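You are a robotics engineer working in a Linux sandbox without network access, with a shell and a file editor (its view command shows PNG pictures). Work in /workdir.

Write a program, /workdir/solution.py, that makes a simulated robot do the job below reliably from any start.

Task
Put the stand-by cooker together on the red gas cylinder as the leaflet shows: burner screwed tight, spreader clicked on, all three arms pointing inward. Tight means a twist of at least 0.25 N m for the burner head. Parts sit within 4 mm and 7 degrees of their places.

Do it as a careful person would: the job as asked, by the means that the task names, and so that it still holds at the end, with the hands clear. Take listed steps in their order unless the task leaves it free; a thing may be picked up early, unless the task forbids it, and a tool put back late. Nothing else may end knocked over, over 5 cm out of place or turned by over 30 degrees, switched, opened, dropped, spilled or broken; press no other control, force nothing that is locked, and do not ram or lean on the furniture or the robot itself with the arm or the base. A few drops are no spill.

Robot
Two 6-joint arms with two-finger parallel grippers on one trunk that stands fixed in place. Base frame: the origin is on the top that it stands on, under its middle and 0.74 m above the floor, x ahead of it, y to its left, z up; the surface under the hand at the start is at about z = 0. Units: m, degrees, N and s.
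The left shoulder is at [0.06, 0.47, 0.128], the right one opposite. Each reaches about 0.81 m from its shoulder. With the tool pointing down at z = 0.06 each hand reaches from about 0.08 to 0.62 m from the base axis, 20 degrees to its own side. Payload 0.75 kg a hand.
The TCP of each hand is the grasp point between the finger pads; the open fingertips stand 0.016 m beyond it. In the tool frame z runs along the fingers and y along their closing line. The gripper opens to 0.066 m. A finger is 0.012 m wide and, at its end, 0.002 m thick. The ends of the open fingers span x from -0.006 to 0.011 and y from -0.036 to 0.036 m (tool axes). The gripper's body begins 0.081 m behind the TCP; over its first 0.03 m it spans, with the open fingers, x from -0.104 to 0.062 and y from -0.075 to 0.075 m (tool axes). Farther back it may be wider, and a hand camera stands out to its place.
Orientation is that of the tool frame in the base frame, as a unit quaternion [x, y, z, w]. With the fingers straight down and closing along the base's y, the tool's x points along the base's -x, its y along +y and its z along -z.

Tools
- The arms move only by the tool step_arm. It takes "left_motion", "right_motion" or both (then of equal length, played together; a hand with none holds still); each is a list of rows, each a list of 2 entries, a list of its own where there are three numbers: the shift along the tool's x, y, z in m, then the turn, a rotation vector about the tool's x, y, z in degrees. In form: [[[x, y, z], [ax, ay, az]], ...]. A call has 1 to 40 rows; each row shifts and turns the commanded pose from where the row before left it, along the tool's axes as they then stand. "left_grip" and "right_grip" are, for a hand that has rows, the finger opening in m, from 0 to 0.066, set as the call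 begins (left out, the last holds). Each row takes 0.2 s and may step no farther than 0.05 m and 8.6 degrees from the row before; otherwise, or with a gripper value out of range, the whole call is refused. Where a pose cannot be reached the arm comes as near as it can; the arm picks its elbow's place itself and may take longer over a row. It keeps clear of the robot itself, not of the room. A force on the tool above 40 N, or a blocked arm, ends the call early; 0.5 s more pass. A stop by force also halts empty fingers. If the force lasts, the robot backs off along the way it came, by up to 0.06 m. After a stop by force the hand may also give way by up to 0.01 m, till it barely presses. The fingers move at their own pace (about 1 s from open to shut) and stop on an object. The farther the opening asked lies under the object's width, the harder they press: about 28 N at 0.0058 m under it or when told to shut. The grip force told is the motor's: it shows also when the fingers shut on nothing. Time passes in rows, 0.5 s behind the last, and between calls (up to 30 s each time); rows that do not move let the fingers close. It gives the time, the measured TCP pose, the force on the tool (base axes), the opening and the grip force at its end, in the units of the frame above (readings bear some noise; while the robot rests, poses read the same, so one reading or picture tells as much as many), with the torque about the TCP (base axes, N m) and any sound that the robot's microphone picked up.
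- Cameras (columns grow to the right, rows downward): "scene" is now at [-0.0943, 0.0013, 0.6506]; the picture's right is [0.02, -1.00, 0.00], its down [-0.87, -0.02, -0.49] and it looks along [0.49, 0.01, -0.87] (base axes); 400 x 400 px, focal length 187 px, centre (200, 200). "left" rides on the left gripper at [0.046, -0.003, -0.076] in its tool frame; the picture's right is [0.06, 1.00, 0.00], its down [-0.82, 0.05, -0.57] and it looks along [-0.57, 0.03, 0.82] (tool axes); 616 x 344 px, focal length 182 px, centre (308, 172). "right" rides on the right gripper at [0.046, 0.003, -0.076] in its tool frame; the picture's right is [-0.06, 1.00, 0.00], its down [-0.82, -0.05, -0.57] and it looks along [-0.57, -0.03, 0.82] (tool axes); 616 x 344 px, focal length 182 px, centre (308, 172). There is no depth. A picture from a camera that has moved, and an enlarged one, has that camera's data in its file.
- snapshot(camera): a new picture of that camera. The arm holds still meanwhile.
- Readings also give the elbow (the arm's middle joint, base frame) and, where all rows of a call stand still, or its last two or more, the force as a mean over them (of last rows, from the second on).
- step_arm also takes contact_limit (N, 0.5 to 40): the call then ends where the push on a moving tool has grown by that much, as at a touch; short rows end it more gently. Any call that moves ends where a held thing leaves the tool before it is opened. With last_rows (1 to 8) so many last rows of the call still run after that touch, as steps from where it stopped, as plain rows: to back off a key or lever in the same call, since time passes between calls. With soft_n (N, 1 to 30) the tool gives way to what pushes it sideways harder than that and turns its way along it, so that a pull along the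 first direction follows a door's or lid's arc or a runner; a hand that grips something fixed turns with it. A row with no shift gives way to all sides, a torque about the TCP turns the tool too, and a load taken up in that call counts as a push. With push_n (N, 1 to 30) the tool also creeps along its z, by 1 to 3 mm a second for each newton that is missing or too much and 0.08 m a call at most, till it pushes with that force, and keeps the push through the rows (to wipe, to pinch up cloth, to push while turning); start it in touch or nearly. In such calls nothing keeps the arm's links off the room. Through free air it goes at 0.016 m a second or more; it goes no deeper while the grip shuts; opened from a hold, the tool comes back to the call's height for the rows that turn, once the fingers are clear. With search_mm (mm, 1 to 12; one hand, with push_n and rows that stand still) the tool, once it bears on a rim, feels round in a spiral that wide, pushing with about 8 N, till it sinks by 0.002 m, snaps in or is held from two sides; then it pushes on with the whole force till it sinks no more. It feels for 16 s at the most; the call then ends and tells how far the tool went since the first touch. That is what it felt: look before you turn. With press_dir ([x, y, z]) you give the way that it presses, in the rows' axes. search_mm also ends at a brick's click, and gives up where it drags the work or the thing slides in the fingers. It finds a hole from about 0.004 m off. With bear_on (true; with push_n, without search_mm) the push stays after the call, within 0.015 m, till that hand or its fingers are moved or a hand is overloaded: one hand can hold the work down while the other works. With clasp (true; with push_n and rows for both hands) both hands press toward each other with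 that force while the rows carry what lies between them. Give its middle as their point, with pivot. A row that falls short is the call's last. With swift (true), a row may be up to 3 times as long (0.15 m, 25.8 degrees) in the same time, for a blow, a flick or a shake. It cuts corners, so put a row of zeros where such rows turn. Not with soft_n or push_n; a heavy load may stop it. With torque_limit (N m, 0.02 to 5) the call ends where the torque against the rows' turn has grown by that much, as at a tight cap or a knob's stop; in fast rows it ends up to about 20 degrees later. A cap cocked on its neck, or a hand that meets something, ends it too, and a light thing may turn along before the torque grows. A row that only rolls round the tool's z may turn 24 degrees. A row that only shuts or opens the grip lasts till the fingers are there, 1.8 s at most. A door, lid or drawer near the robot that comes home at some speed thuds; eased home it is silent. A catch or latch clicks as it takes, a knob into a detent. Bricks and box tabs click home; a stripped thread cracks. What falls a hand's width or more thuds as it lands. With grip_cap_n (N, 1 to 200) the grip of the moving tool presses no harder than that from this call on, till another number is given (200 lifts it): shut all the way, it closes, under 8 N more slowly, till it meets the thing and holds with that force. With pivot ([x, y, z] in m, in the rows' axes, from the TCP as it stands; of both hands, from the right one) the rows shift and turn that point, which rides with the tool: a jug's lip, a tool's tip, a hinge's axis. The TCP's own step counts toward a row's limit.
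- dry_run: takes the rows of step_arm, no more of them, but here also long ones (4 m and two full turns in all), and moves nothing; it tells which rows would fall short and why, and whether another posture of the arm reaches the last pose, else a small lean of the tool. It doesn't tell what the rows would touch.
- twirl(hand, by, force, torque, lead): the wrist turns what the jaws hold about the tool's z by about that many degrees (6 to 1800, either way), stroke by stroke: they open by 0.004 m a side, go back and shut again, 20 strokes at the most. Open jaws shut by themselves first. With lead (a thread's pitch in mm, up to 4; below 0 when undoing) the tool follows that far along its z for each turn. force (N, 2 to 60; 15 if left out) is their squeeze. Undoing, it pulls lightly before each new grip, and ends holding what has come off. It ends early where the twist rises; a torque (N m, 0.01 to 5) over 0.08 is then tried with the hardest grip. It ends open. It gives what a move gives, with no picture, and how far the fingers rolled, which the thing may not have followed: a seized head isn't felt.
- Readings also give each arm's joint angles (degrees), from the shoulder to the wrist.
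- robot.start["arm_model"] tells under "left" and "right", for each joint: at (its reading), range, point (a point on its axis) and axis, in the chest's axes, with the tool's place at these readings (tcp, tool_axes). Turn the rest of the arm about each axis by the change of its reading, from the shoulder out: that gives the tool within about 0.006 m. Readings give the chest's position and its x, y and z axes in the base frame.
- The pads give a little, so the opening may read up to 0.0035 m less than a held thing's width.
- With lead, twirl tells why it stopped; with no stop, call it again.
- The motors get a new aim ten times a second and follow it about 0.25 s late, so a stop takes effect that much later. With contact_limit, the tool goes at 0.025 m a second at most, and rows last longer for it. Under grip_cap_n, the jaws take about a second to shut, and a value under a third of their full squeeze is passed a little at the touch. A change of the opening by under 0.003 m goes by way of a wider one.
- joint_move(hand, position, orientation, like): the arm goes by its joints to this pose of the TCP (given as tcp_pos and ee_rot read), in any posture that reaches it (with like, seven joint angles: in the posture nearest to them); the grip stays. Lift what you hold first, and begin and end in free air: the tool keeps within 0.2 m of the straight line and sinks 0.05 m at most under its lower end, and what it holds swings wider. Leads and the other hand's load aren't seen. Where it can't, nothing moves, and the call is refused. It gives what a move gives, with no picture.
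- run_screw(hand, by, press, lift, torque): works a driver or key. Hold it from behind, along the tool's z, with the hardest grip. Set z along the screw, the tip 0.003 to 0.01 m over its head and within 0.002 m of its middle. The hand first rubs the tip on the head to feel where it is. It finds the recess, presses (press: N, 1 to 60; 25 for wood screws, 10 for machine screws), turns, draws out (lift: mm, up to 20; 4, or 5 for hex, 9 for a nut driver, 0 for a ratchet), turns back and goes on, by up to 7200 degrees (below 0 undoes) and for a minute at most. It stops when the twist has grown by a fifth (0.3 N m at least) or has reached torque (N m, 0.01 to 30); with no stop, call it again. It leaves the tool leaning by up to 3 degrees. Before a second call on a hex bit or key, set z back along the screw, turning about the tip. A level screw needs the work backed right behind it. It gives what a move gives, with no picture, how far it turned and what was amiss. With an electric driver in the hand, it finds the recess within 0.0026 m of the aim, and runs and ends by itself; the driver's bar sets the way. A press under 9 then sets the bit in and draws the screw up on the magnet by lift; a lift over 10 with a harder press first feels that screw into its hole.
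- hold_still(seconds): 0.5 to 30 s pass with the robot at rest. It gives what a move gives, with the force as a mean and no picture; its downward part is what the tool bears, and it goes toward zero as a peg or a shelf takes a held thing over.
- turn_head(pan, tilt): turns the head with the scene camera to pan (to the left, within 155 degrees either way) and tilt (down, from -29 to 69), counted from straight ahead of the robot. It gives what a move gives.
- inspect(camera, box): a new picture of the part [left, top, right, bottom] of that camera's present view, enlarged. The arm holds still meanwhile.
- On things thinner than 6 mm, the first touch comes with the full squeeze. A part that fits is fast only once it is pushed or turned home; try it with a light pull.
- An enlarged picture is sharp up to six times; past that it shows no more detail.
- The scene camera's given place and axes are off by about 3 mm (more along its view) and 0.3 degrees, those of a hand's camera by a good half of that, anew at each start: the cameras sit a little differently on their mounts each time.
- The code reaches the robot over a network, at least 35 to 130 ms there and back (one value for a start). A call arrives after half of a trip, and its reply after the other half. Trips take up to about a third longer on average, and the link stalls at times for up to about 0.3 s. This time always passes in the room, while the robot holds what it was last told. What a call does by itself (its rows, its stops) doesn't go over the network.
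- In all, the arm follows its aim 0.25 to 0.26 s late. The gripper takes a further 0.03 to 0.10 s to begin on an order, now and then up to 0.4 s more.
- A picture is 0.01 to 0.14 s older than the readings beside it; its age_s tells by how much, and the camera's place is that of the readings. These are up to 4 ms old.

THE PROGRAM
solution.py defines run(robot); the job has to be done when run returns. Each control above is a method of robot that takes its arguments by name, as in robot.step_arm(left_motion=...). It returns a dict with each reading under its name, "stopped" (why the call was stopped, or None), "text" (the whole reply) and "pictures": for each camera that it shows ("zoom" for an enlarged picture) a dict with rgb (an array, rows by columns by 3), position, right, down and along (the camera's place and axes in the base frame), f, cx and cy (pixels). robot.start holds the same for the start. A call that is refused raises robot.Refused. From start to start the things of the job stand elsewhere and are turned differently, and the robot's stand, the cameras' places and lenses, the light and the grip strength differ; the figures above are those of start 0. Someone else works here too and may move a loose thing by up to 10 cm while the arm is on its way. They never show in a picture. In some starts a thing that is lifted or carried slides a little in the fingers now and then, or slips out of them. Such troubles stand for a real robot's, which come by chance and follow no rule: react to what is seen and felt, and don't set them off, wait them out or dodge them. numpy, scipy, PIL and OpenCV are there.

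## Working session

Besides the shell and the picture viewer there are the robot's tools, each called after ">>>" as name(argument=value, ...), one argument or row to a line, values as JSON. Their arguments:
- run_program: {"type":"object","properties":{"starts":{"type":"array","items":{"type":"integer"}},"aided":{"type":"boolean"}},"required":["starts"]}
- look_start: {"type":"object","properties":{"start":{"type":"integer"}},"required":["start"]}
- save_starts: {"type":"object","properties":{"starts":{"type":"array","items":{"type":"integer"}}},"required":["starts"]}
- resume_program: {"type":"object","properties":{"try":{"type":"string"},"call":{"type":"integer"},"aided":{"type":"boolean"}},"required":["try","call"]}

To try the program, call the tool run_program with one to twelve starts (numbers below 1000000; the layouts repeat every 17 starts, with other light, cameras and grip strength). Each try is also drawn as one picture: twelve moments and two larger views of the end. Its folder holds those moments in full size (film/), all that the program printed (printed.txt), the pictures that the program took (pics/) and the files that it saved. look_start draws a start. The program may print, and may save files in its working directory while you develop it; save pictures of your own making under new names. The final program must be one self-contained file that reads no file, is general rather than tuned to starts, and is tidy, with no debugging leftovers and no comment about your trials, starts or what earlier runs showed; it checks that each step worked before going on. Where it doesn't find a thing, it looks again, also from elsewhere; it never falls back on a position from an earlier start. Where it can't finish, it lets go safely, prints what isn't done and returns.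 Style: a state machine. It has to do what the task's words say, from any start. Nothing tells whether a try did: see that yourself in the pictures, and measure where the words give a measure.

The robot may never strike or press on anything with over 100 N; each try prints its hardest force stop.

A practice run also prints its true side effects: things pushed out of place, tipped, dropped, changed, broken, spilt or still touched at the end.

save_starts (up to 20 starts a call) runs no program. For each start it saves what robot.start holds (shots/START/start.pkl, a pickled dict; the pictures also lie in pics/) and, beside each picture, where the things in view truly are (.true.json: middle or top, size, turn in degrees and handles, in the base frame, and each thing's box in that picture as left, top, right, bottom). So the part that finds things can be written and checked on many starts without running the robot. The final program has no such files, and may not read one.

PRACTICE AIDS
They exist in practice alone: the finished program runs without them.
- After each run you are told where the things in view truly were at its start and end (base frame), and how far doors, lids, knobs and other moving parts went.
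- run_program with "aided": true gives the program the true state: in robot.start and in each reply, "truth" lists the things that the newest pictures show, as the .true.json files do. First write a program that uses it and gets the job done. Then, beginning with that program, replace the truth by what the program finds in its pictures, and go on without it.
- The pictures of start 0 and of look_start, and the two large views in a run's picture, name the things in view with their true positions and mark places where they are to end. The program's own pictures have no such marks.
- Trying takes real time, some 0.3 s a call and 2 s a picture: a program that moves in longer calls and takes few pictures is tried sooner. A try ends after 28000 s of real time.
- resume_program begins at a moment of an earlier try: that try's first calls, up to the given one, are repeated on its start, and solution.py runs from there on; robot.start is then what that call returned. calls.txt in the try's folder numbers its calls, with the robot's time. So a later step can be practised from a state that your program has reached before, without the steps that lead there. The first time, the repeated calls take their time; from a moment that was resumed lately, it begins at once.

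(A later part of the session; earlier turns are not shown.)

```bash
cd /workdir/dev; cat p95_job.py
```

```text
# ---------------------------------------------------------------------------- the job

class Job:
    """The state machine.  Each state is a method that gives the next state; a setback leads to recover."""

    HEAD_ANGLES = [(8, 55), (25, 50), (-10, 62)]
    DITHER = np.array([(0, 0), (0, 0), (1, 0), (-1, 0), (0, 1), (0, -1), (1.5, 1.5), (-1.5, -1.5), (1.5, -1.5), (-1.5, 1.5)]) * MM
    CRUISE = 0.25  # the height at which a hand crosses the table
    ENTERED = 2.2 * MM  # how far under the rim a foot has to be seen to count as in
    TIGHT = 0.55  # the twist (N m) read at which the burner head is taken to be tight
    PATIENCE = 10  # how many setbacks a step may have

    def __init__(self, robot):
        self.robot, self.scene, self.camera = robot, Scene(), HeadCamera(robot)
        self.hands = [Hand(robot, name) for name in ('right', 'left')]
        self.planner = Planner(self.scene, self.hands)
        self.hand, self.move, self.origin, self.trouble = self.hands[0], None, None, None
        self.closeup, self.calibrated, self.setbacks = None, [], Counter()

    def run(self):
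        state = self.survey
        while state:
            try:
                state = state()
            except (Setback, self.robot.Refused) as trouble:
                print(f'{state.__name__}: {trouble}')
                self.trouble, step = trouble, (self.undone + [None])[0]
                self.setbacks[step] += 1
                if self.setbacks[step] > self.PATIENCE:
                    state = None if state == self.give_up else self.give_up
                else:
                    state = getattr(self, getattr(trouble, 'remedy', 'recover'))
        print('Not done: ' + ', '.join(self.undone) if self.undone else 'The cooker is put together.')

    @property
    def undone(self):
        scene = self.scene
        steps = [('wind shield on the stud', scene.shield in scene.mounted), ('burner head on the stud', scene.head in scene.mounted),
                 ('burner head screwed tight', scene.tight), ('flame spreader clicked on', scene.spreader in scene.mounted)]
        steps += [(f'arm {k + 1} in its socket', k < sum(arm in scene.mounted for arm in scene.arms)) for k in range(3)]
        return [name for name, done in steps if not done]

    # ---- getting about

    def travel(self, goal, grip=None):
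        """Takes the working hand, with what it holds, through free air to a posture; to a low one it comes from above."""
        hand, room = self.hand, self.scene.room()
        carried = [np.pad(apply(part.T, part.shape.skin), ((0, 0), (0, 1))) for part in self.scene.held if part.parent is hand.body]
        balls = np.vstack([hand_balls(max(hand.value('width'), grip or 0)), *carried])

        def clearance(q):
            return room.clearance(hand.balls_at(q, balls))

        stops, end = [hand.joints, goal], hand.pose_at(goal)
        over = hand.joints_near(shift(z=self.CRUISE - end[2, 3]) @ end)
        if end[2, 3] + 0.06 < self.CRUISE < hand.pose[2, 3] + 0.02 and np.isfinite(strain(over)) and clearance(over[None])[0] > 0.02:
            stops.insert(1, over)
        route = [q for start, stop in zip(stops, stops[1:]) for q in find_route(start, stop, clearance)]
        if hand.adrift:
            hand.resync()
        hand.follow(route, grip=grip)

    def park(self):
        if not self.hand.parked:
            self.travel(Hand.PARK)
            self.hand.parked = True

    def use(self, hand):
        if hand is not self.hand:
            self.park()
            self.hand = hand

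    def withdraw(self, part):
        """Lets a part go and draws the hand back along its fingers."""
        self.hand.grip(part.parting)
        self.hand.line(part.backed(self.hand.pose), 0.012)

    # ---- finding things

    def survey(self):
        """Seeks all loose things with the head's camera."""
        scene = self.scene
        for hand in self.hands:
            self.use(hand)
            self.park()
        for angles in self.HEAD_ANGLES:
            self.camera.face(*angles)
            tiles = [self.camera.view(points) for points in Scene.TILES]
            scene.spot(scene.leaflet, self.camera, [self.camera.whole])
            found = scene.spot(scene.cylinder, self.camera, tiles)
            if found:
                self.camera.correct(scene.cylinder)
            scene.spot(scene.tray, self.camera, [self.camera.whole])
            scene.spot(scene.holder, self.camera, tiles[::-1])
            for part in scene.parts:
                if part.parent is None and not (part.strayed and not part.known and scene.recall(part, self.camera)):
                    scene.spot(part, self.camera, tiles)
            if found and scene.holder.known and scene.leaflet.known:
                break
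        if not found:
            raise Lost(scene.cylinder)
        for part in scene.parts:
            if part.parent is scene.cylinder and scene.seated(part, loose=True):
                scene.mount(part)
        return self.calibrate

    def calibrate(self):
        """Learns each hand's errors from four unlike views of the cylinder."""
        cylinder = self.scene.cylinder
        for hand in self.hands:
            if hand in self.calibrated:
                continue
            self.use(hand)
            options, chosen, looks = self.planner.views(hand, cylinder, apply(cylinder.T, [0, 0, 0.14]), 0.22), [], []
            for _ in range(min(4, len(options))):
                chosen.append(max(options, key=lambda o: min([np.linalg.norm(o[1] - c[1]) for c in chosen], default=0) / 30 - o[0]))
            for _, q, _ in sorted(chosen, key=lambda option: option[1][5]):
                self.travel(q, 0.066)
                looks.append((hand.view(), hand.joints))
            if len(looks) < 3 or hand.calibrate(looks, Body(self.scene.whole(cylinder), cylinder.T)) > 4:
                raise Setback(f'the {hand.name} hand could not be calibrated')
            self.calibrated.append(hand)
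        return self.choose

    def search(self, thing):
        """Seeks a thing with the hands' cameras: first behind the cylinder, then all over the table."""
        behind = self.scene.cylinder.T[:3, 3] * 1.6 + 0.05 * UP
        for point in [behind, *itertools.product((0.45, 0.2), (0.25, 0.0, -0.2), (0.05,))]:
            options = [(o[0] + 3 * (1 - o[2][2]), (hand, o[1])) for hand in self.hands for o in self.planner.views(hand, thing, np.array(point), 0.26)]
            if options:
                hand, q = cheapest(options, '')
                self.use(hand)
                self.travel(q)
                if self.scene.spot(thing, hand, [hand.view()]):
                    return
        raise Setback(f'the {thing.name} was not found')

    # ---- the steps

    def choose(self):
        """Goes to the leaflet's first step that isn't done."""
        scene = self.scene
        if scene.held:
            return self.carry
        if scene.head in scene.mounted and not scene.tight:
            return self.screw
        loose = [part for part in scene.parts if part not in scene.mounted]
        if not loose:
            return self.finish
        for part in loose if loose[0] in scene.arms else loose[:1]:
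            if not part.located:
                self.search(part.chain[-1])
            if part.parent is scene.cylinder and part.crown and (part in scene.arms or not part.pressed):
                self.move = self.planner.pressing(part)
                return self.press
        self.move = self.planner.arm_move() if loose[0] in scene.arms else self.planner.move(loose[0])
        return self.pick

    def approach(self, part, grasp, focus):
        """Brings the open fingers round a part; focus is the part, or the thing that it sits on."""
        hand, planned = self.hand, part.poised
        self.travel(hand.joints_near(part.backed(planned @ grasp)), part.opening)
        self.scene.sight(hand, focus)
        if gap(planned, part.poised)[1] > 12:
            raise Turned(f'the {part.name} lies otherwise than planned for')
        hand.line(part.backed(part.poised @ grasp), 0.012)
        for back in (0.022, 0.0):
            hand.line(part.poised @ grasp @ shift(z=-back), 0.006)
            self.behold(part, focus)
        for _ in range(2):
            if gap(hand.pose, part.poised @ grasp)[0] > 2 * MM:
                hand.centre(np.zeros(3), (part.poised @ grasp)[:3, 3], 1.0 * MM, tries=3)
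                self.behold(part, focus)
        if (inv(hand.pose) @ part.poised @ grasp)[2, 3] > 3.5 * MM:
            raise Setback(f'the fingers are held up beside the {part.name}')

    def behold(self, part, focus):
        """Checks from close by where a part is."""
        view = self.hand.view(margin(apply(part.world, part.shape.corners), 0.025 if focus is not part else 0.008))
        matches = self.scene.refine([view], {focus: (2, np.minimum(focus.sway, 1.0) + 0.3)}, (2, 1.2, 0.8, 0.5))
        if max(matches.values()) < 0.4:
            raise Lost(focus)
        if matches[part] < 0.25:
            raise Lost(part)

    def close_on(self, part):
        self.hand.grip(0)
        if not self.holds(part):
            raise Setback(f'the fingers did not get hold of the {part.name}')

    def pick(self):
        hand, part, spin, grasp, _ = self.move
        self.use(hand)
        self.approach(part, spin @ grasp, part.chain[-1])
        self.close_on(part)
        self.origin, part.pressed = (part.parent, part.world), False
        off = inv(hand.pose) @ part.world @ spin @ grasp
        part.place(hand.pose @ pose(off[:3, 3] * [1, 0, 1], rotvec(off) * [0, 1, 0]) @ inv(grasp), hand.body)
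        if part in self.scene.mounted:
            self.scene.mounted.remove(part)
        return self.lift

    def lift(self):
        """Raises the part in stages; an arm is put back if it slides in the fingers or takes the holder along."""
        (hand, part), (base, origin), start = self.move[:2], self.origin, self.hand.pose
        up = base.world[:3, 2] if base else UP
        for height in part.lifts:
            hand.line(pose(height * up) @ start, 0.008)
            view = self.gauge()
            risen = (part.world - origin)[:3, 3] @ up
            slid = base and (hand.pose - start)[:3, 3] @ up - risen > 0.01 and risen < 0.042
            if slid or base is self.scene.holder and self.scene.hoisted(view, height):
                hand.line(pose(-max(risen, 0) * up) @ hand.pose, 0.005)
                part.place(origin, base)
                self.withdraw(part)
                raise Setback(f'the {part.name} slid in the fingers' if slid else 'the holder came up with the arm')
        return self.carry

    def holds(self, part):
        return part.widths[0] < self.hand.value('width') < part.widths[1]

    def gauge(self):
        """Checks that the part is in the fingers, and how; gives the view."""
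        hand, part = self.move[:2]
        if not self.holds(part):
            raise Setback(f'the {part.name} is no longer held')
        view = hand.view(margin(apply(part.world, part.shape.corners), part.slide))
        if self.scene.gauge(view, part, self.move.grasp) < 0.3:
            raise Setback(f'the {part.name} is not seen in the fingers')
        return view

    def holding_at(self, height):
        """The tool pose that has the held part over its place, with its foot at a height on the cylinder."""
        return self.scene.cylinder.world @ self.move.place @ shift(z=height) @ inv(self.move.part.T)

    def carry(self):
        self.use(self.move.hand)
        self.move = self.planner.onward(self.move)
        if self.move.place is None:
            return self.lay
        self.travel(self.planner.lookout(self.move))
        self.scene.sight(self.hand, self.scene.cylinder)
        self.travel(self.hand.joints_near(self.holding_at(self.move.part.entry + HOVER)))
        self.gauge()
        return self.mate

    @property
    def foot(self):
        """Where the held part's foot is, counted from its place and from the cylinder's bottom."""
        return (inv(self.scene.cylinder.world @ self.move.place) @ self.move.part.world)[:3, 3]

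    def look(self):
        """Measures the held part against the cylinder; gives its foot."""
        hand, part, scene = self.hand, self.move.part, self.scene
        place = scene.cylinder.world @ self.move.place
        views = [hand.view(margin(apply(part.world, part.shape.corners), 0.04)), hand.view(margin(apply(place, [[0, 0, part.entry]]), 0.03))]
        matches = scene.refine(views, {part: (0.5, 0.5), scene.cylinder: (1.0, 0.2)})
        if matches.pop(part) < 0.3:
            raise Setback(f'the {part.name} has moved in the fingers')
        if max(matches.values()) < 0.25 or part in scene.arms and matches[scene.socket_at(self.move.place)] < 0.5:
            raise Lost(scene.cylinder)
        self.closeup = views[1]
        return self.foot

    def align(self, spot):
        """Brings the held part's foot a little over a spot, onto the line along which it will sink."""
        hand, part = self.move[:2]
        for _ in range(4):
            sinking, height = hand.slopes(part.T[:3, 3])[1], np.clip(self.foot[2] - part.entry, 3 * MM, 6 * MM)
            target = apply(self.scene.cylinder.world @ self.move.place, [*spot, part.entry]) + sinking / sinking[2] * height
            miss = target - part.world[:3, 3]
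            if np.linalg.norm(miss[:2]) < 0.5 * MM and abs(miss[2]) < 1.5 * MM:
                return
            hand.centre(part.T[:3, 3], target, 0.3 * MM)
            self.look()

    def peck(self):
        """Dips the held part, anew if it seems to be on its way in; gives how deep its foot has entered."""
        hand, part = self.move[:2]
        for _ in range(2):
            hand.dip(part.T[:3, 3], self.foot[2] - part.entry + 4.5 * MM)
            depth = part.entry - self.look()[2]
            if not 0.5 * MM < depth < self.ENTERED:
                break
        return depth

    def mate(self):
        """Sets the part on with light pecks, till it is seen to have entered."""
        hand, part = self.move[:2]
        hand.snapped, error = False, np.zeros(2)
        for offset in self.DITHER:
            hand.line(self.holding_at(part.entry + 0.0075), 0.006)
            self.look()
            self.align(offset + error)
            depth = self.peck()
            if depth >= self.ENTERED:
                return self.click if part is self.scene.spreader else self.lower
            # A foot that seems to have stopped above the rim lies farther from the camera than it seems.
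            sight = self.foot - (inv(self.scene.cylinder.world @ self.move.place) @ self.closeup.camera)[:3, 3]
            error = 0.8 * sight[:2] / min(sight[2], -0.7 * np.linalg.norm(sight)) * np.clip(-depth - 0.3 * MM, 0, 2 * MM)
            hand.line(shift(z=0.0075) @ hand.pose, 0.006)
            self.gauge()
        raise Setback(f'the {part.name} would not go in')

    def lower(self):
        """Lowers the part that has entered, a little at a time."""
        hand, part, stalls = self.hand, self.move.part, 0
        while stalls < 3:
            before = self.foot[2]
            if np.linalg.norm(self.foot[:2]) > 3.5 * MM:
                raise Setback(f'the {part.name} has gone down beside its place')
            if part in self.scene.arms and before < part.entry - 0.014 and not self.scene.sheathed(self.closeup, part):
                raise Lost(self.scene.cylinder)
            if before < part.release + 2 * MM:
                return self.release
            hand.glide(hand.straight(self.holding_at(max(before - 0.009, part.release - MM))), 0.003, pause=3)
            stalls += before - self.look()[2] < 2 * MM
        raise Setback(f'the {part.name} sticks on its way down')

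    def push(self):
        """Pushes straight down: a spreader ever harder till it is heard to snap, an arm just lightly."""
        hand, part = self.move[:2]
        for force in (14, 19, 25) if part is self.scene.spreader else (8,):
            if not hand.snapped:
                hand.rest(12, push_n=force, press_dir=(-UP @ hand.pose[:3, :3]).tolist())
        if part is self.scene.spreader:
            self.scene.clicked = hand.snapped

    def click(self):
        self.push()
        return self.release

    def press(self):
        """Pushes a part that sits in its place, but isn't home, down with the shut fingertips."""
        hand, part, _, grasp, _ = self.move
        self.use(hand)
        self.travel(hand.joints_near(part.backed(part.poised @ grasp)), part.parting)
        self.scene.sight(hand, self.scene.cylinder)
        hand.grip(0)
        over = shift(z=0.012) @ part.poised @ grasp
        hand.line(over, 0.008)
        hand.centre(np.zeros(3), over[:3, 3], MM, tries=4)
        hand.snapped, part.pressed = False, True
        self.push()
        hand.line(part.backed(hand.pose), 0.012)
        hand.grip(part.parting)
        return self.check

    def release(self):
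        part, place = self.move.part, self.move.place
        height = min((inv(self.scene.cylinder.world) @ part.world)[2, 3], part.release)
        part.place(self.scene.cylinder.world @ place @ shift(z=height if part is self.scene.head else part.seat), self.scene.cylinder)
        self.withdraw(part)
        return self.check

    def inspect(self, part, place, loose):
        """Sees that a part sits in its place."""
        hand, scene = self.hand, self.scene
        scene.sight(hand, scene.cylinder)
        if scene.fathom(hand.view(margin(apply(part.world, part.shape.corners), 0.015)), part, place) < 0.35:
            raise Lost(part)
        if not scene.seated(part, loose):
            raise Setback(f'the {part.name} does not sit right')
        scene.mount(part)

    def check(self):
        self.inspect(self.move.part, self.move.place, loose=True)
        return self.choose

    def lay(self):
        """Lays down a part that can't go to its place as it is held; this counts as a setback."""
        self.put_down()
        raise Laid(f'the {self.move.part.name} has to be taken anew')

    def put_down(self):
        hand, part = self.move[:2]
        self.use(hand)
        tool = self.planner.laying(hand, part)
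        self.travel(hand.joints_for(shift(z=0.06) @ tool))
        hand.glide(hand.straight(tool), 0.004, pause=3)
        self.scene.lose(part)
        hand.grip(part.opening)
        hand.follow(hand.straight(shift(z=0.06) @ tool), 0.01)

    def screw(self):
        """Turns the burner head clockwise, stroke by stroke, till it resists."""
        scene, head = self.scene, self.scene.head
        hand, grasp, first, last = self.planner.stroke()
        self.use(hand)
        head.expect(turn('z', -heading(scene.cylinder.T[:3, 0])) @ shift(z=head.T[2, 3]), head.play)
        self.approach(head, turn('z', first) @ grasp, scene.cylinder)
        total = 0
        while total < 2600:
            self.close_on(head)
            tight, turned = self.wind(first - last)
            total += max(turned, 60)
            head.expect(shift(z=max(-head.pitch * turned / 360, head.seat - head.T[2, 3])) @ head.T, head.play)
            if tight:
                self.withdraw(head)
                self.inspect(head, np.eye(4), loose=False)
                scene.tight = True
                return self.choose
            hand.grip(head.opening)
            hand.follow(self.arc(turned, 0.0), 0.03)
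            self.behold(head, scene.cylinder)
            spin = turn('z', first - heading(head.world[:3, 0]))
            hand.line(head.world @ spin @ grasp, 0.004)
        raise Setback('the burner head does not get tight')

    def arc(self, degrees, lead):
        """Joint waypoints that swing the tool round the cylinder's axis."""
        C, start = self.scene.cylinder.world, self.hand.pose
        swings = np.linspace(0, degrees, int(abs(degrees) / 10) + 2)[1:]
        return self.hand.trace([C @ shift(z=lead * (Head.pitch * a / 360 - MM)) @ turn('z', a) @ inv(C) @ start for a in swings])

    def wind(self, stroke):
        """Turns the gripped head by one stroke; tells whether it has come tight, and by how much it turned."""
        hand, start, turned = self.hand, heading(self.hand.pose[:3, 1]), 0.0
        for _ in range(8):
            stopped = hand.glide(self.arc(turned - stroke, 1.0), 0.03, pause=2, torque_limit=0.25)
            if stopped and 'torque' not in stopped:
                raise Setback(f'the {hand.name} hand was stopped: {stopped}')
            turned = wrap(start - heading(hand.pose[:3, 1]) - stroke / 2) + stroke / 2
            tight = bool(stopped) and self.tighten(stroke - turned + 6)
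            turned = wrap(start - heading(hand.pose[:3, 1]) - stroke / 2) + stroke / 2
            if tight or not stopped or turned > stroke - 15:
                break
        return tight, turned

    def tighten(self, most):
        """Turns on in small steps while the twist rises, by so many degrees at most; tells whether the head has come tight."""
        hand, highest = self.hand, 0.0
        axis = hand.reading @ inv(hand.pose) @ self.scene.cylinder.world
        for turned in range(2, int(min(most, 40)), 2):
            stopped = hand.play([axis @ turn('z', -2) @ inv(axis) @ hand.aim] * 4)
            highest = max(highest, hand.twist)
            if stopped or highest > self.TIGHT or turned >= 8 and highest < 0.25:
                break
        return highest > self.TIGHT

    # ---- ends and setbacks

    def finish(self):
        """Takes the hands away and sees that all parts are still on the cylinder."""
        scene = self.scene
        self.park()
        self.camera.face(*self.HEAD_ANGLES[0])
        if not scene.spot(scene.cylinder, self.camera, [self.camera.view(points) for points in Scene.TILES]):
            raise Lost(scene.cylinder)
        view = self.camera.view(margin(apply(scene.cylinder.world, scene.whole(scene.cylinder).corners), 0.01))
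        matches = scene.refine([view], {scene.cylinder: (2, 1)})
        for part in (scene.shield, scene.spreader, *scene.arms):
            if matches[part] < 0.15:
                raise Lost(part)

    def recover(self):
        """Gets the hand clear, with its part if it still has it, and looks at everything anew."""
        hand, scene = self.hand, self.scene
        self.planner.shunned.append(hand.pose)
        if isinstance(self.trouble, Lost):
            scene.lose(self.trouble.thing)
        carried = [part for part in scene.held if part.parent is hand.body]
        if carried and not self.holds(carried[0]):
            scene.lose(carried.pop())
        if hand.pose[2, 3] < 0.3 and not hand.parked:
            if not carried:
                hand.grip(min(0.066, max(hand.value('width') + 0.012, 0.02)))
            clear = shift(z=0.045) @ hand.pose if carried else hand.pose @ shift(z=-0.06)
            hand.glide(hand.straight(clear), 0.01, pause=3)
        return self.survey

    def give_up(self):
        self.recover()
        if self.scene.held:
            self.put_down()
        self.park()


def run(robot):
    Job(robot).run()
```

```bash
cd /workdir/dev; cat p40_fit.py
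```

```text
# ---------------------------------------------------------------------------- fitting shapes to pictures

class Body:
    """Something with an uncertain pose T in the frame of its parent; doubt is in mm and degrees."""

    def __init__(self, shape, T, doubt=None, parent=None):
        self.shape, self.parent = shape, parent
        self.expect(T, doubt)

    def expect(self, T, doubt=None):
        self.T, self.prior = T.copy(), T.copy()
        self.doubt = None
        if doubt is not None:
            shifts, turns = (np.maximum(np.ones(3) * d, 1e-3) for d in doubt)
            self.doubt = np.r_[shifts * MM, turns * DEG]
        return self

    def place(self, T, parent=...):
        """Puts the body at a pose in the base frame, if told so with a new parent."""
        if parent is not ...:
            self.parent = parent
        self.expect(T if self.parent is None else inv(self.parent.world) @ T)

    @property
    def world(self):
        return self.T if self.parent is None else self.parent.world @ self.T

    @property
    def chain(self):
        return [self] + ([] if self.parent is None else self.parent.chain)

    @property
    def surprise(self):
        """The pose's departure from the expected one, in standard deviations."""
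        D = inv(self.prior) @ self.T
        return np.r_[D[:3, 3], rotvec(D)] / self.doubt


def camera_pose(picture):
    T = pose(picture['position'])
    T[:3, :3] = Rotation.from_matrix(np.stack([picture[k] for k in ('right', 'down', 'along')], 1)).as_matrix()
    return T


def sample(image, pixels):
    """The image's values at pixel positions of any shape."""
    flat = (pixels.reshape(-1, 2) - 0.5).astype(np.float32)
    padded = np.vstack([flat, np.zeros((-len(flat) % 256, 2), np.float32)]).reshape(-1, 256, 2)
    values = cv2.remap(image, padded, None, cv2.INTER_LINEAR, borderMode=cv2.BORDER_CONSTANT)
    return values.reshape(len(padded) * 256, -1)[:len(flat)].reshape(pixels.shape[:-1] + (-1,))


class View:
    """A picture, and the body that carried its camera."""

    def __init__(self, picture, carrier, mount):
        self.rgb, self.f = picture['rgb'], picture['f']
        self.centre = np.array([picture['cx'], picture['cy']])
        self.size = np.array(self.rgb.shape[1::-1])
        self.carrier, self.mount = carrier, mount
        self._slopes, self._tints = {}, {}

    @property
    def camera(self):
        return self.carrier.world @ self.mount

    def reduced(self, scale):
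        rgb = cv2.resize(self.rgb, None, fx=scale, fy=scale, interpolation=cv2.INTER_AREA)
        cx, cy = self.centre * scale
        return View(dict(rgb=rgb, f=self.f * scale, cx=cx, cy=cy), self.carrier, self.mount)

    def pixels(self, local):
        return self.centre + self.f * local[..., :2] / np.maximum(local[..., 2:], 1e-3)

    def project(self, points):
        return self.pixels(apply(inv(self.camera), points))

    def holds(self, pixels, border=3):
        return ((pixels > border) & (pixels < self.size - border)).all(-1)

    def on_plane(self, pixels, height):
        """Where the sight lines through pixels meet a level plane."""
        C = self.camera
        rays = np.concatenate([(pixels - self.centre) / self.f, np.ones_like(pixels[..., :1])], -1) @ C[:3, :3].T
        return C[:3, 3] + rays * (height - C[2, 3]) / np.minimum(rays[..., 2:], -1e-3)

    def contrast(self, pixels, normals, tones, blur=1.0):
        """How clear an edge with these normals is at these pixels: (0 to 1, steepness)."""
        if blur not in self._slopes:
            smooth = cv2.GaussianBlur(self.rgb.astype(np.float32), (0, 0), blur)
            self._slopes[blur] = (cv2.Sobel(smooth, -1, 1, 0, scale=blur / 8), cv2.Sobel(smooth, -1, 0, 1, scale=blur / 8),
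                                  cv2.GaussianBlur(smooth.mean(2), (0, 0), 2 * blur))
        gx, gy, light = (sample(image, pixels) for image in self._slopes[blur])
        nx, ny = normals[..., :1].astype(np.float32), normals[..., 1:].astype(np.float32)
        across = gx * nx + gy * ny
        steep = np.sqrt(dot(across, across))
        along = gx * ny - gy * nx
        clear = np.maximum(steep - 1.5 * np.sqrt(dot(along, along)) - 0.4, 0) / (light[..., 0] + 30)
        agrees = np.clip(1 - 2 * dot(across, tones.astype(np.float32)) / (steep + 1e-6), 0.3, 1)
        return agrees * clear / (clear + 0.03), steep

    def outline(self, body, others=(), border=-40):
        """The rows of a body's outline that this camera sees, with other bodies in the way."""
        to_camera = inv(self.camera)
        rows = body.shape.outline(apply(inv(body.world), self.camera[:3, 3]))
        local = apply(to_camera @ body.world, rows[:, :3])
        seen = (local[:, 2] > 0.01) & self.holds(self.pixels(local), border)
        for other in {body, *others}:
            if other.shape is not None and seen.any():
                seen[seen] = ~hidden(local[seen], apply(to_camera @ other.world, other.shape.triangles))
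        return rows[seen]

    def bared(self, body, others):
        """The share of a body's outline that other bodies don't hide."""
        return len(self.outline(body, others)) / max(len(self.outline(body)), 1)

    def marks(self, T, rows):
        """Pixels, pixel normals and depths of outline rows when their body is at T."""
        T = inv(self.camera) @ T
        local = apply(T, rows[:, :3])
        return self.pixels(local), unit((rows[:, 3:6] @ T[:3, :3].T)[:, :2]), local[:, 2]

    def edges_near(self, pixels, normals, tones, reach):
        """Up to four edges across each mark: their offsets along its normal and their clearness."""
        stride = max(1.0, reach / 12)
        offsets = np.arange(-np.ceil(reach / stride) - 1, np.ceil(reach / stride) + 2) * stride
        clear, steep = self.contrast(pixels[:, None] + offsets[:, None] * normals[:, None], normals[:, None],
                                     tones[:, None], 1.0 if stride < 1.6 else 2.0)
        before, here, after = steep[:, :-2], steep[:, 1:-1], steep[:, 2:]
        clear = clear[:, 1:-1] * (here > before) * (here >= after) * self.holds(pixels)[:, None]
        dark = (tones == DARK).all(1)
        if dark.any():  # a dark part's edge has grey on its inner side, which a shadow's edge has not
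            within = pixels[dark, None] + (offsets[1:-1, None] - 2 - stride) * normals[dark, None]
            clear[dark] *= 0.15 + 0.85 * sample(self.tint(GREY_HUE), within)[..., 0]
        peaks = offsets[1:-1] + stride * np.clip((after - before) / (2 * (2 * here - before - after) + 1e-6), -1, 1)
        best = np.argsort(-clear * np.exp(-(peaks / reach) ** 2), axis=1)[:, :4]
        return np.take_along_axis(peaks, best, 1), np.take_along_axis(clear, best, 1)

    def match(self, body, others=(), enough=50):
        """The share of a body's visible outline that lies on edges; too few marks count for less."""
        rows = self.outline(body, others)
        pixels, normals, depth = self.marks(body.world, rows)
        weights = rows[:, 9] * self.holds(pixels)
        if weights.sum() < 5:
            return 0.0
        width = np.hypot(0.9, 0.5 * MM * self.f / depth)[:, None]
        offsets, clear = self.edges_near(pixels, normals, rows[:, 6:9], max(3.0, 2 * width.max()))
        return (np.minimum(2 * clear, 1) * np.exp(-0.5 * (offsets / width) ** 2)).max(1) @ weights / max(weights.sum(), enough)

    def tint(self, hue):
        """How well each pixel has a hue."""
        if hue not in self._tints:
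            red, green, blue = np.moveaxis(np.log(cv2.GaussianBlur(self.rgb, (0, 0), 1).astype(np.float32) + 8), 2, 0)
            self._tints[hue] = np.prod([np.clip(0.5 + np.minimum(value - low, high - value) / 0.12, 0, 1)
                                        for value, (low, high) in zip((red - green, green - blue), hue)], axis=0)
        return self._tints[hue]

    def cover(self, body, nearer_than=np.inf):
        """The pixels that a body covers."""
        mask, local = np.zeros(self.rgb.shape[:2], np.uint8), apply(inv(self.camera) @ body.world, body.shape.triangles)
        depths = local[:, :, 2]
        for triangle in self.pixels(local[(depths.min(1) > 0.005) & (depths.max(1) < nearer_than)]).astype(np.int32):
            cv2.fillConvexPoly(mask, triangle, 1)
        return mask

    def likeness(self, body, others=()):
        """The match of a body's outline, weighed by how its hue stands out from what is round it."""
        match = self.match(body, others)
        if not body.shape.hue or not match:
            return match
        depth = apply(inv(self.camera) @ body.world, body.shape.middle)[2]
        inside = self.cover(body)
        away = cv2.distanceTransform(1 - inside, cv2.DIST_L2, 3) * depth / self.f
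        outside = ring = (away > 2 * MM) & (away < 10 * MM)
        for other in others:
            inside = inside & (1 - self.cover(other, depth))
            outside = outside & (1 - self.cover(other))
        tint = self.tint(body.shape.hue)
        within = (tint * inside).sum() / (inside.sum() + 20)
        without = (tint * outside).sum() / (max(outside.sum(), 0.6 * ring.sum()) + 20)
        return match * (0.5 + 0.7 * min(within / 0.75, 1) - 0.4 * without)


def fit(sightings, others=(), spreads=(4, 2, 1, 0.5), trust=1.0):
    """Moves the uncertain bodies and camera carriers till outlines lie on edges.

    sightings are (view, body) pairs; spreads tell, round by round, how far off (mm) an edge may be."""
    free = list(dict.fromkeys(b for view, body in sightings for b in body.chain + view.carrier.chain if b.doubt is not None))
    others = [*others, *(body for _, body in sightings)]
    for spread in spreads:
        found = []
        for view, body in sightings:
            rows = view.outline(body, others)
            if len(rows) < 5:
                continue
            pixels, normals, depth = view.marks(body.world, rows)
            scale = MM * view.f / depth
            width = np.hypot(0.8, spread * scale)
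            offsets, clear = view.edges_near(pixels, normals, rows[:, 6:9], max(3.0, 2.5 * np.median(width)))
            found.append((view, body, rows, normals, dot(pixels, normals)[:, None] + offsets, clear, width, np.hypot(1.0, 0.3 * scale)))
        for _ in range(4):
            doubts = np.concatenate([b.doubt for b in free])
            H, g = np.diag(doubts ** -2.0), -np.concatenate([b.surprise for b in free]) / doubts
            for view, body, rows, normals, targets, clear, width, noise in found:
                C, points = view.camera, apply(body.world, rows[:, :3])
                local = apply(inv(C), points)
                misses = targets - dot(view.pixels(local), normals)[:, None]
                votes = clear * np.exp(-0.5 * (misses / width[:, None]) ** 2)
                votes /= votes.sum(1, keepdims=True) + 0.2
                slope = np.c_[normals, -dot(normals, local[:, :2]) / local[:, 2]] * view.f / local[:, 2:] @ C[:3, :3].T
                J = np.zeros((len(rows), len(g)))
                for k, b in enumerate(free):
                    sign = (b in body.chain) - (b in view.carrier.chain)
                    if sign:
                        W = b.world
                        J[:, 6 * k:6 * k + 6] = sign * np.c_[slope @ W[:3, :3], np.cross(points - W[:3, 3], slope) @ W[:3, :3]]
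                weights = trust * rows[:, 9] / (noise * np.maximum(noise, width))
                H += J.T @ (J * (weights * votes.sum(1))[:, None])
                g += J.T @ (weights * dot(votes, misses))
            step = np.linalg.solve(H, g).reshape(-1, 6)
            for b, d in zip(free, step):
                b.T = b.T @ pose(d[:3], d[3:])


# ---------------------------------------------------------------------------- searching in pictures

class Sieve:
    """A reduced picture's edges, sorted by their direction, for trying an outline at very many poses."""

    WAYS = 16

    def __init__(self, view, pixels_apart):
        self.view, self.maps = view.reduced(min(1.0, 2.0 / pixels_apart)), {}

    def _map(self, tone):
        if tone not in self.maps:
            pixels = np.moveaxis(np.indices(self.view.size), 0, -1) + 0.5
            ways = np.arange(self.WAYS) * 2 * np.pi / self.WAYS
            clear = np.array([self.view.contrast(pixels, np.array([np.cos(a), np.sin(a)]), np.array(tone))[0] for a in ways])
            clutter = cv2.GaussianBlur(clear.mean(0), (0, 0), 4)
            self.maps[tone] = np.pad(clear - clutter, ((0, 0), (1, 1), (1, 1)))
        return self.maps[tone]

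    def scores(self, T, rows, shifts, marks=80):
        """How well outline rows lie on edges when their body, at T, is shifted by each of some shifts."""
        rows = rows[np.linspace(0, len(rows) - 1, min(marks, len(rows))).astype(int)]
        to_camera = inv(self.view.camera)
        normals = self.view.marks(T, rows)[1]
        ways = np.round(np.arctan2(normals[:, 1], normals[:, 0]) / (2 * np.pi) * self.WAYS).astype(int) % self.WAYS
        points, shifts = apply(to_camera @ T, rows[:, :3]), shifts @ to_camera[:3, :3].T
        scale = self.view.f / np.maximum(points[:, 2:] + shifts[:, 2], 0.01)
        u, v = (np.clip((points[:, k, None] + shifts[:, k]) * scale + self.view.centre[k] + 1, 0, self.view.size[k] + 1).astype(int)
                for k in (0, 1))
        return sum(row[9] * self._map(tuple(row[6:9]))[ways[i], u[i], v[i]] for i, row in enumerate(rows)) / rows[:, 9].sum()


def leaders(scores, places, apart, count):
    """Indices of the best scores whose places lie apart."""
    chosen, scores = [], np.array(scores)
    while len(chosen) < count and scores.max() > 0:
        chosen.append(scores.argmax())
        scores[np.linalg.norm(places - places[chosen[-1]], axis=1) < apart] = 0
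    return chosen


def grid(*ranges):
    """All combinations of values within +-reach at a step, for (reach, step) pairs."""
    values = [np.arange(-round(reach / step), round(reach / step) + 1) * step for reach, step in ranges]
    return np.stack(np.meshgrid(*values), -1).reshape(-1, len(ranges))


def sweep(view, shape, poses, shifts, step, doubt, others=(), count=6, level=False):
    """Tries a shape at some poses, each shifted by each of the shifts (a step apart).

    Gives the best few as (likeness, fitted body), the best first.  With level, the doubt's mm are along the base's axes."""
    local = apply(inv(view.camera) @ pose(apply(poses[0], shape.middle)), shifts)
    wide = np.ptp(shifts, axis=0).max() > 0.2
    if wide:
        seen = (local[:, 2] > 0.02) & view.holds(view.pixels(local), -10)
        shifts, local = shifts[seen], local[seen]
    if not len(shifts):
        return []
    depth = max(np.median(local[:, 2]), 0.06)
    sieve = Sieve(view, step * view.f / depth)
    scores = np.zeros((len(poses), len(shifts)))
    cells = np.unique(np.round(wide * (shifts - shifts.mean(0)) / (0.4 * depth)), axis=0, return_inverse=True)[1].ravel()
    for cell in range(cells.max() + 1):
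        middle = shifts[cells == cell].mean(0)
        for k, T in enumerate(poses):
            rows = view.outline(Body(shape, pose(middle) @ T), () if wide else others, -400 if wide else -40)
            if len(rows) > 10:
                scores[k, cells == cell] = sieve.scores(pose(middle) @ T, rows, shifts[cells == cell] - middle)
    if shape.hue and wide:
        tint = cv2.GaussianBlur(sieve.view.tint(shape.hue), (0, 0), 0.01 * sieve.view.f / depth)
        scores *= 0.4 + sample(tint, sieve.view.pixels(local))[:, 0]
    k, i = np.unravel_index(np.argsort(-scores, axis=None)[:4000], scores.shape)
    marks = np.array([apply(T, shape.middle + np.diag(shape.corners.max(0) - shape.middle)) for T in poses])[k] + shifts[i, None]
    results = []
    for j in leaders(scores[k, i], marks.reshape(len(k), -1), 5 * step, count):
        T = pose(shifts[i[j]]) @ poses[k[j]]
        body = Body(shape, T, (np.sqrt(np.square(doubt[0]) @ T[:3, :3] ** 2), doubt[1]) if level else doubt)
        fit([(view, body)], others, (0.7 * step / MM, 0.4 * step / MM, 0.2 * step / MM))
        results.append((view.likeness(body, others), body))
    return sorted(results, key=lambda result: -result[0])


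def orient(view, body, others=(), reach=8.0):
    """Finds how a hand's camera is truly turned, to within reach degrees, from a body that it sees."""
    hand, C, rows = view.carrier, view.camera, view.outline(body, others)
    if len(rows) < 20:
        return 0.0
    sight = C @ aligning(UP, apply(inv(C) @ body.world, rows[:, :3].mean(0)))
    swings = grid((reach, 0.8), (reach, 0.8), (0.6 * reach, 1.6))
    turned = [sight @ pose(rotvec=swing * DEG) @ inv(sight) for swing in swings]
    sieve = Sieve(view, 0.8 * DEG * view.f)
    scores = [sieve.scores(T @ body.world, rows, np.zeros((1, 3)))[0] for T in turned]
    start, doubt, body.doubt, results = hand.T, body.doubt, None, []
    for i in leaders(scores, swings * [1, 1, 0.5], 1.6, 4):
        hand.T = inv(turned[i]) @ start
        fit([(view, body)], others, (5, 3, 2, 1.5, 1, 0.5))
        results.append((view.match(body, others), hand.T))
    body.doubt = doubt
    score, hand.T = max(results, key=lambda result: result[0], default=(0.0, start))
    return score
```

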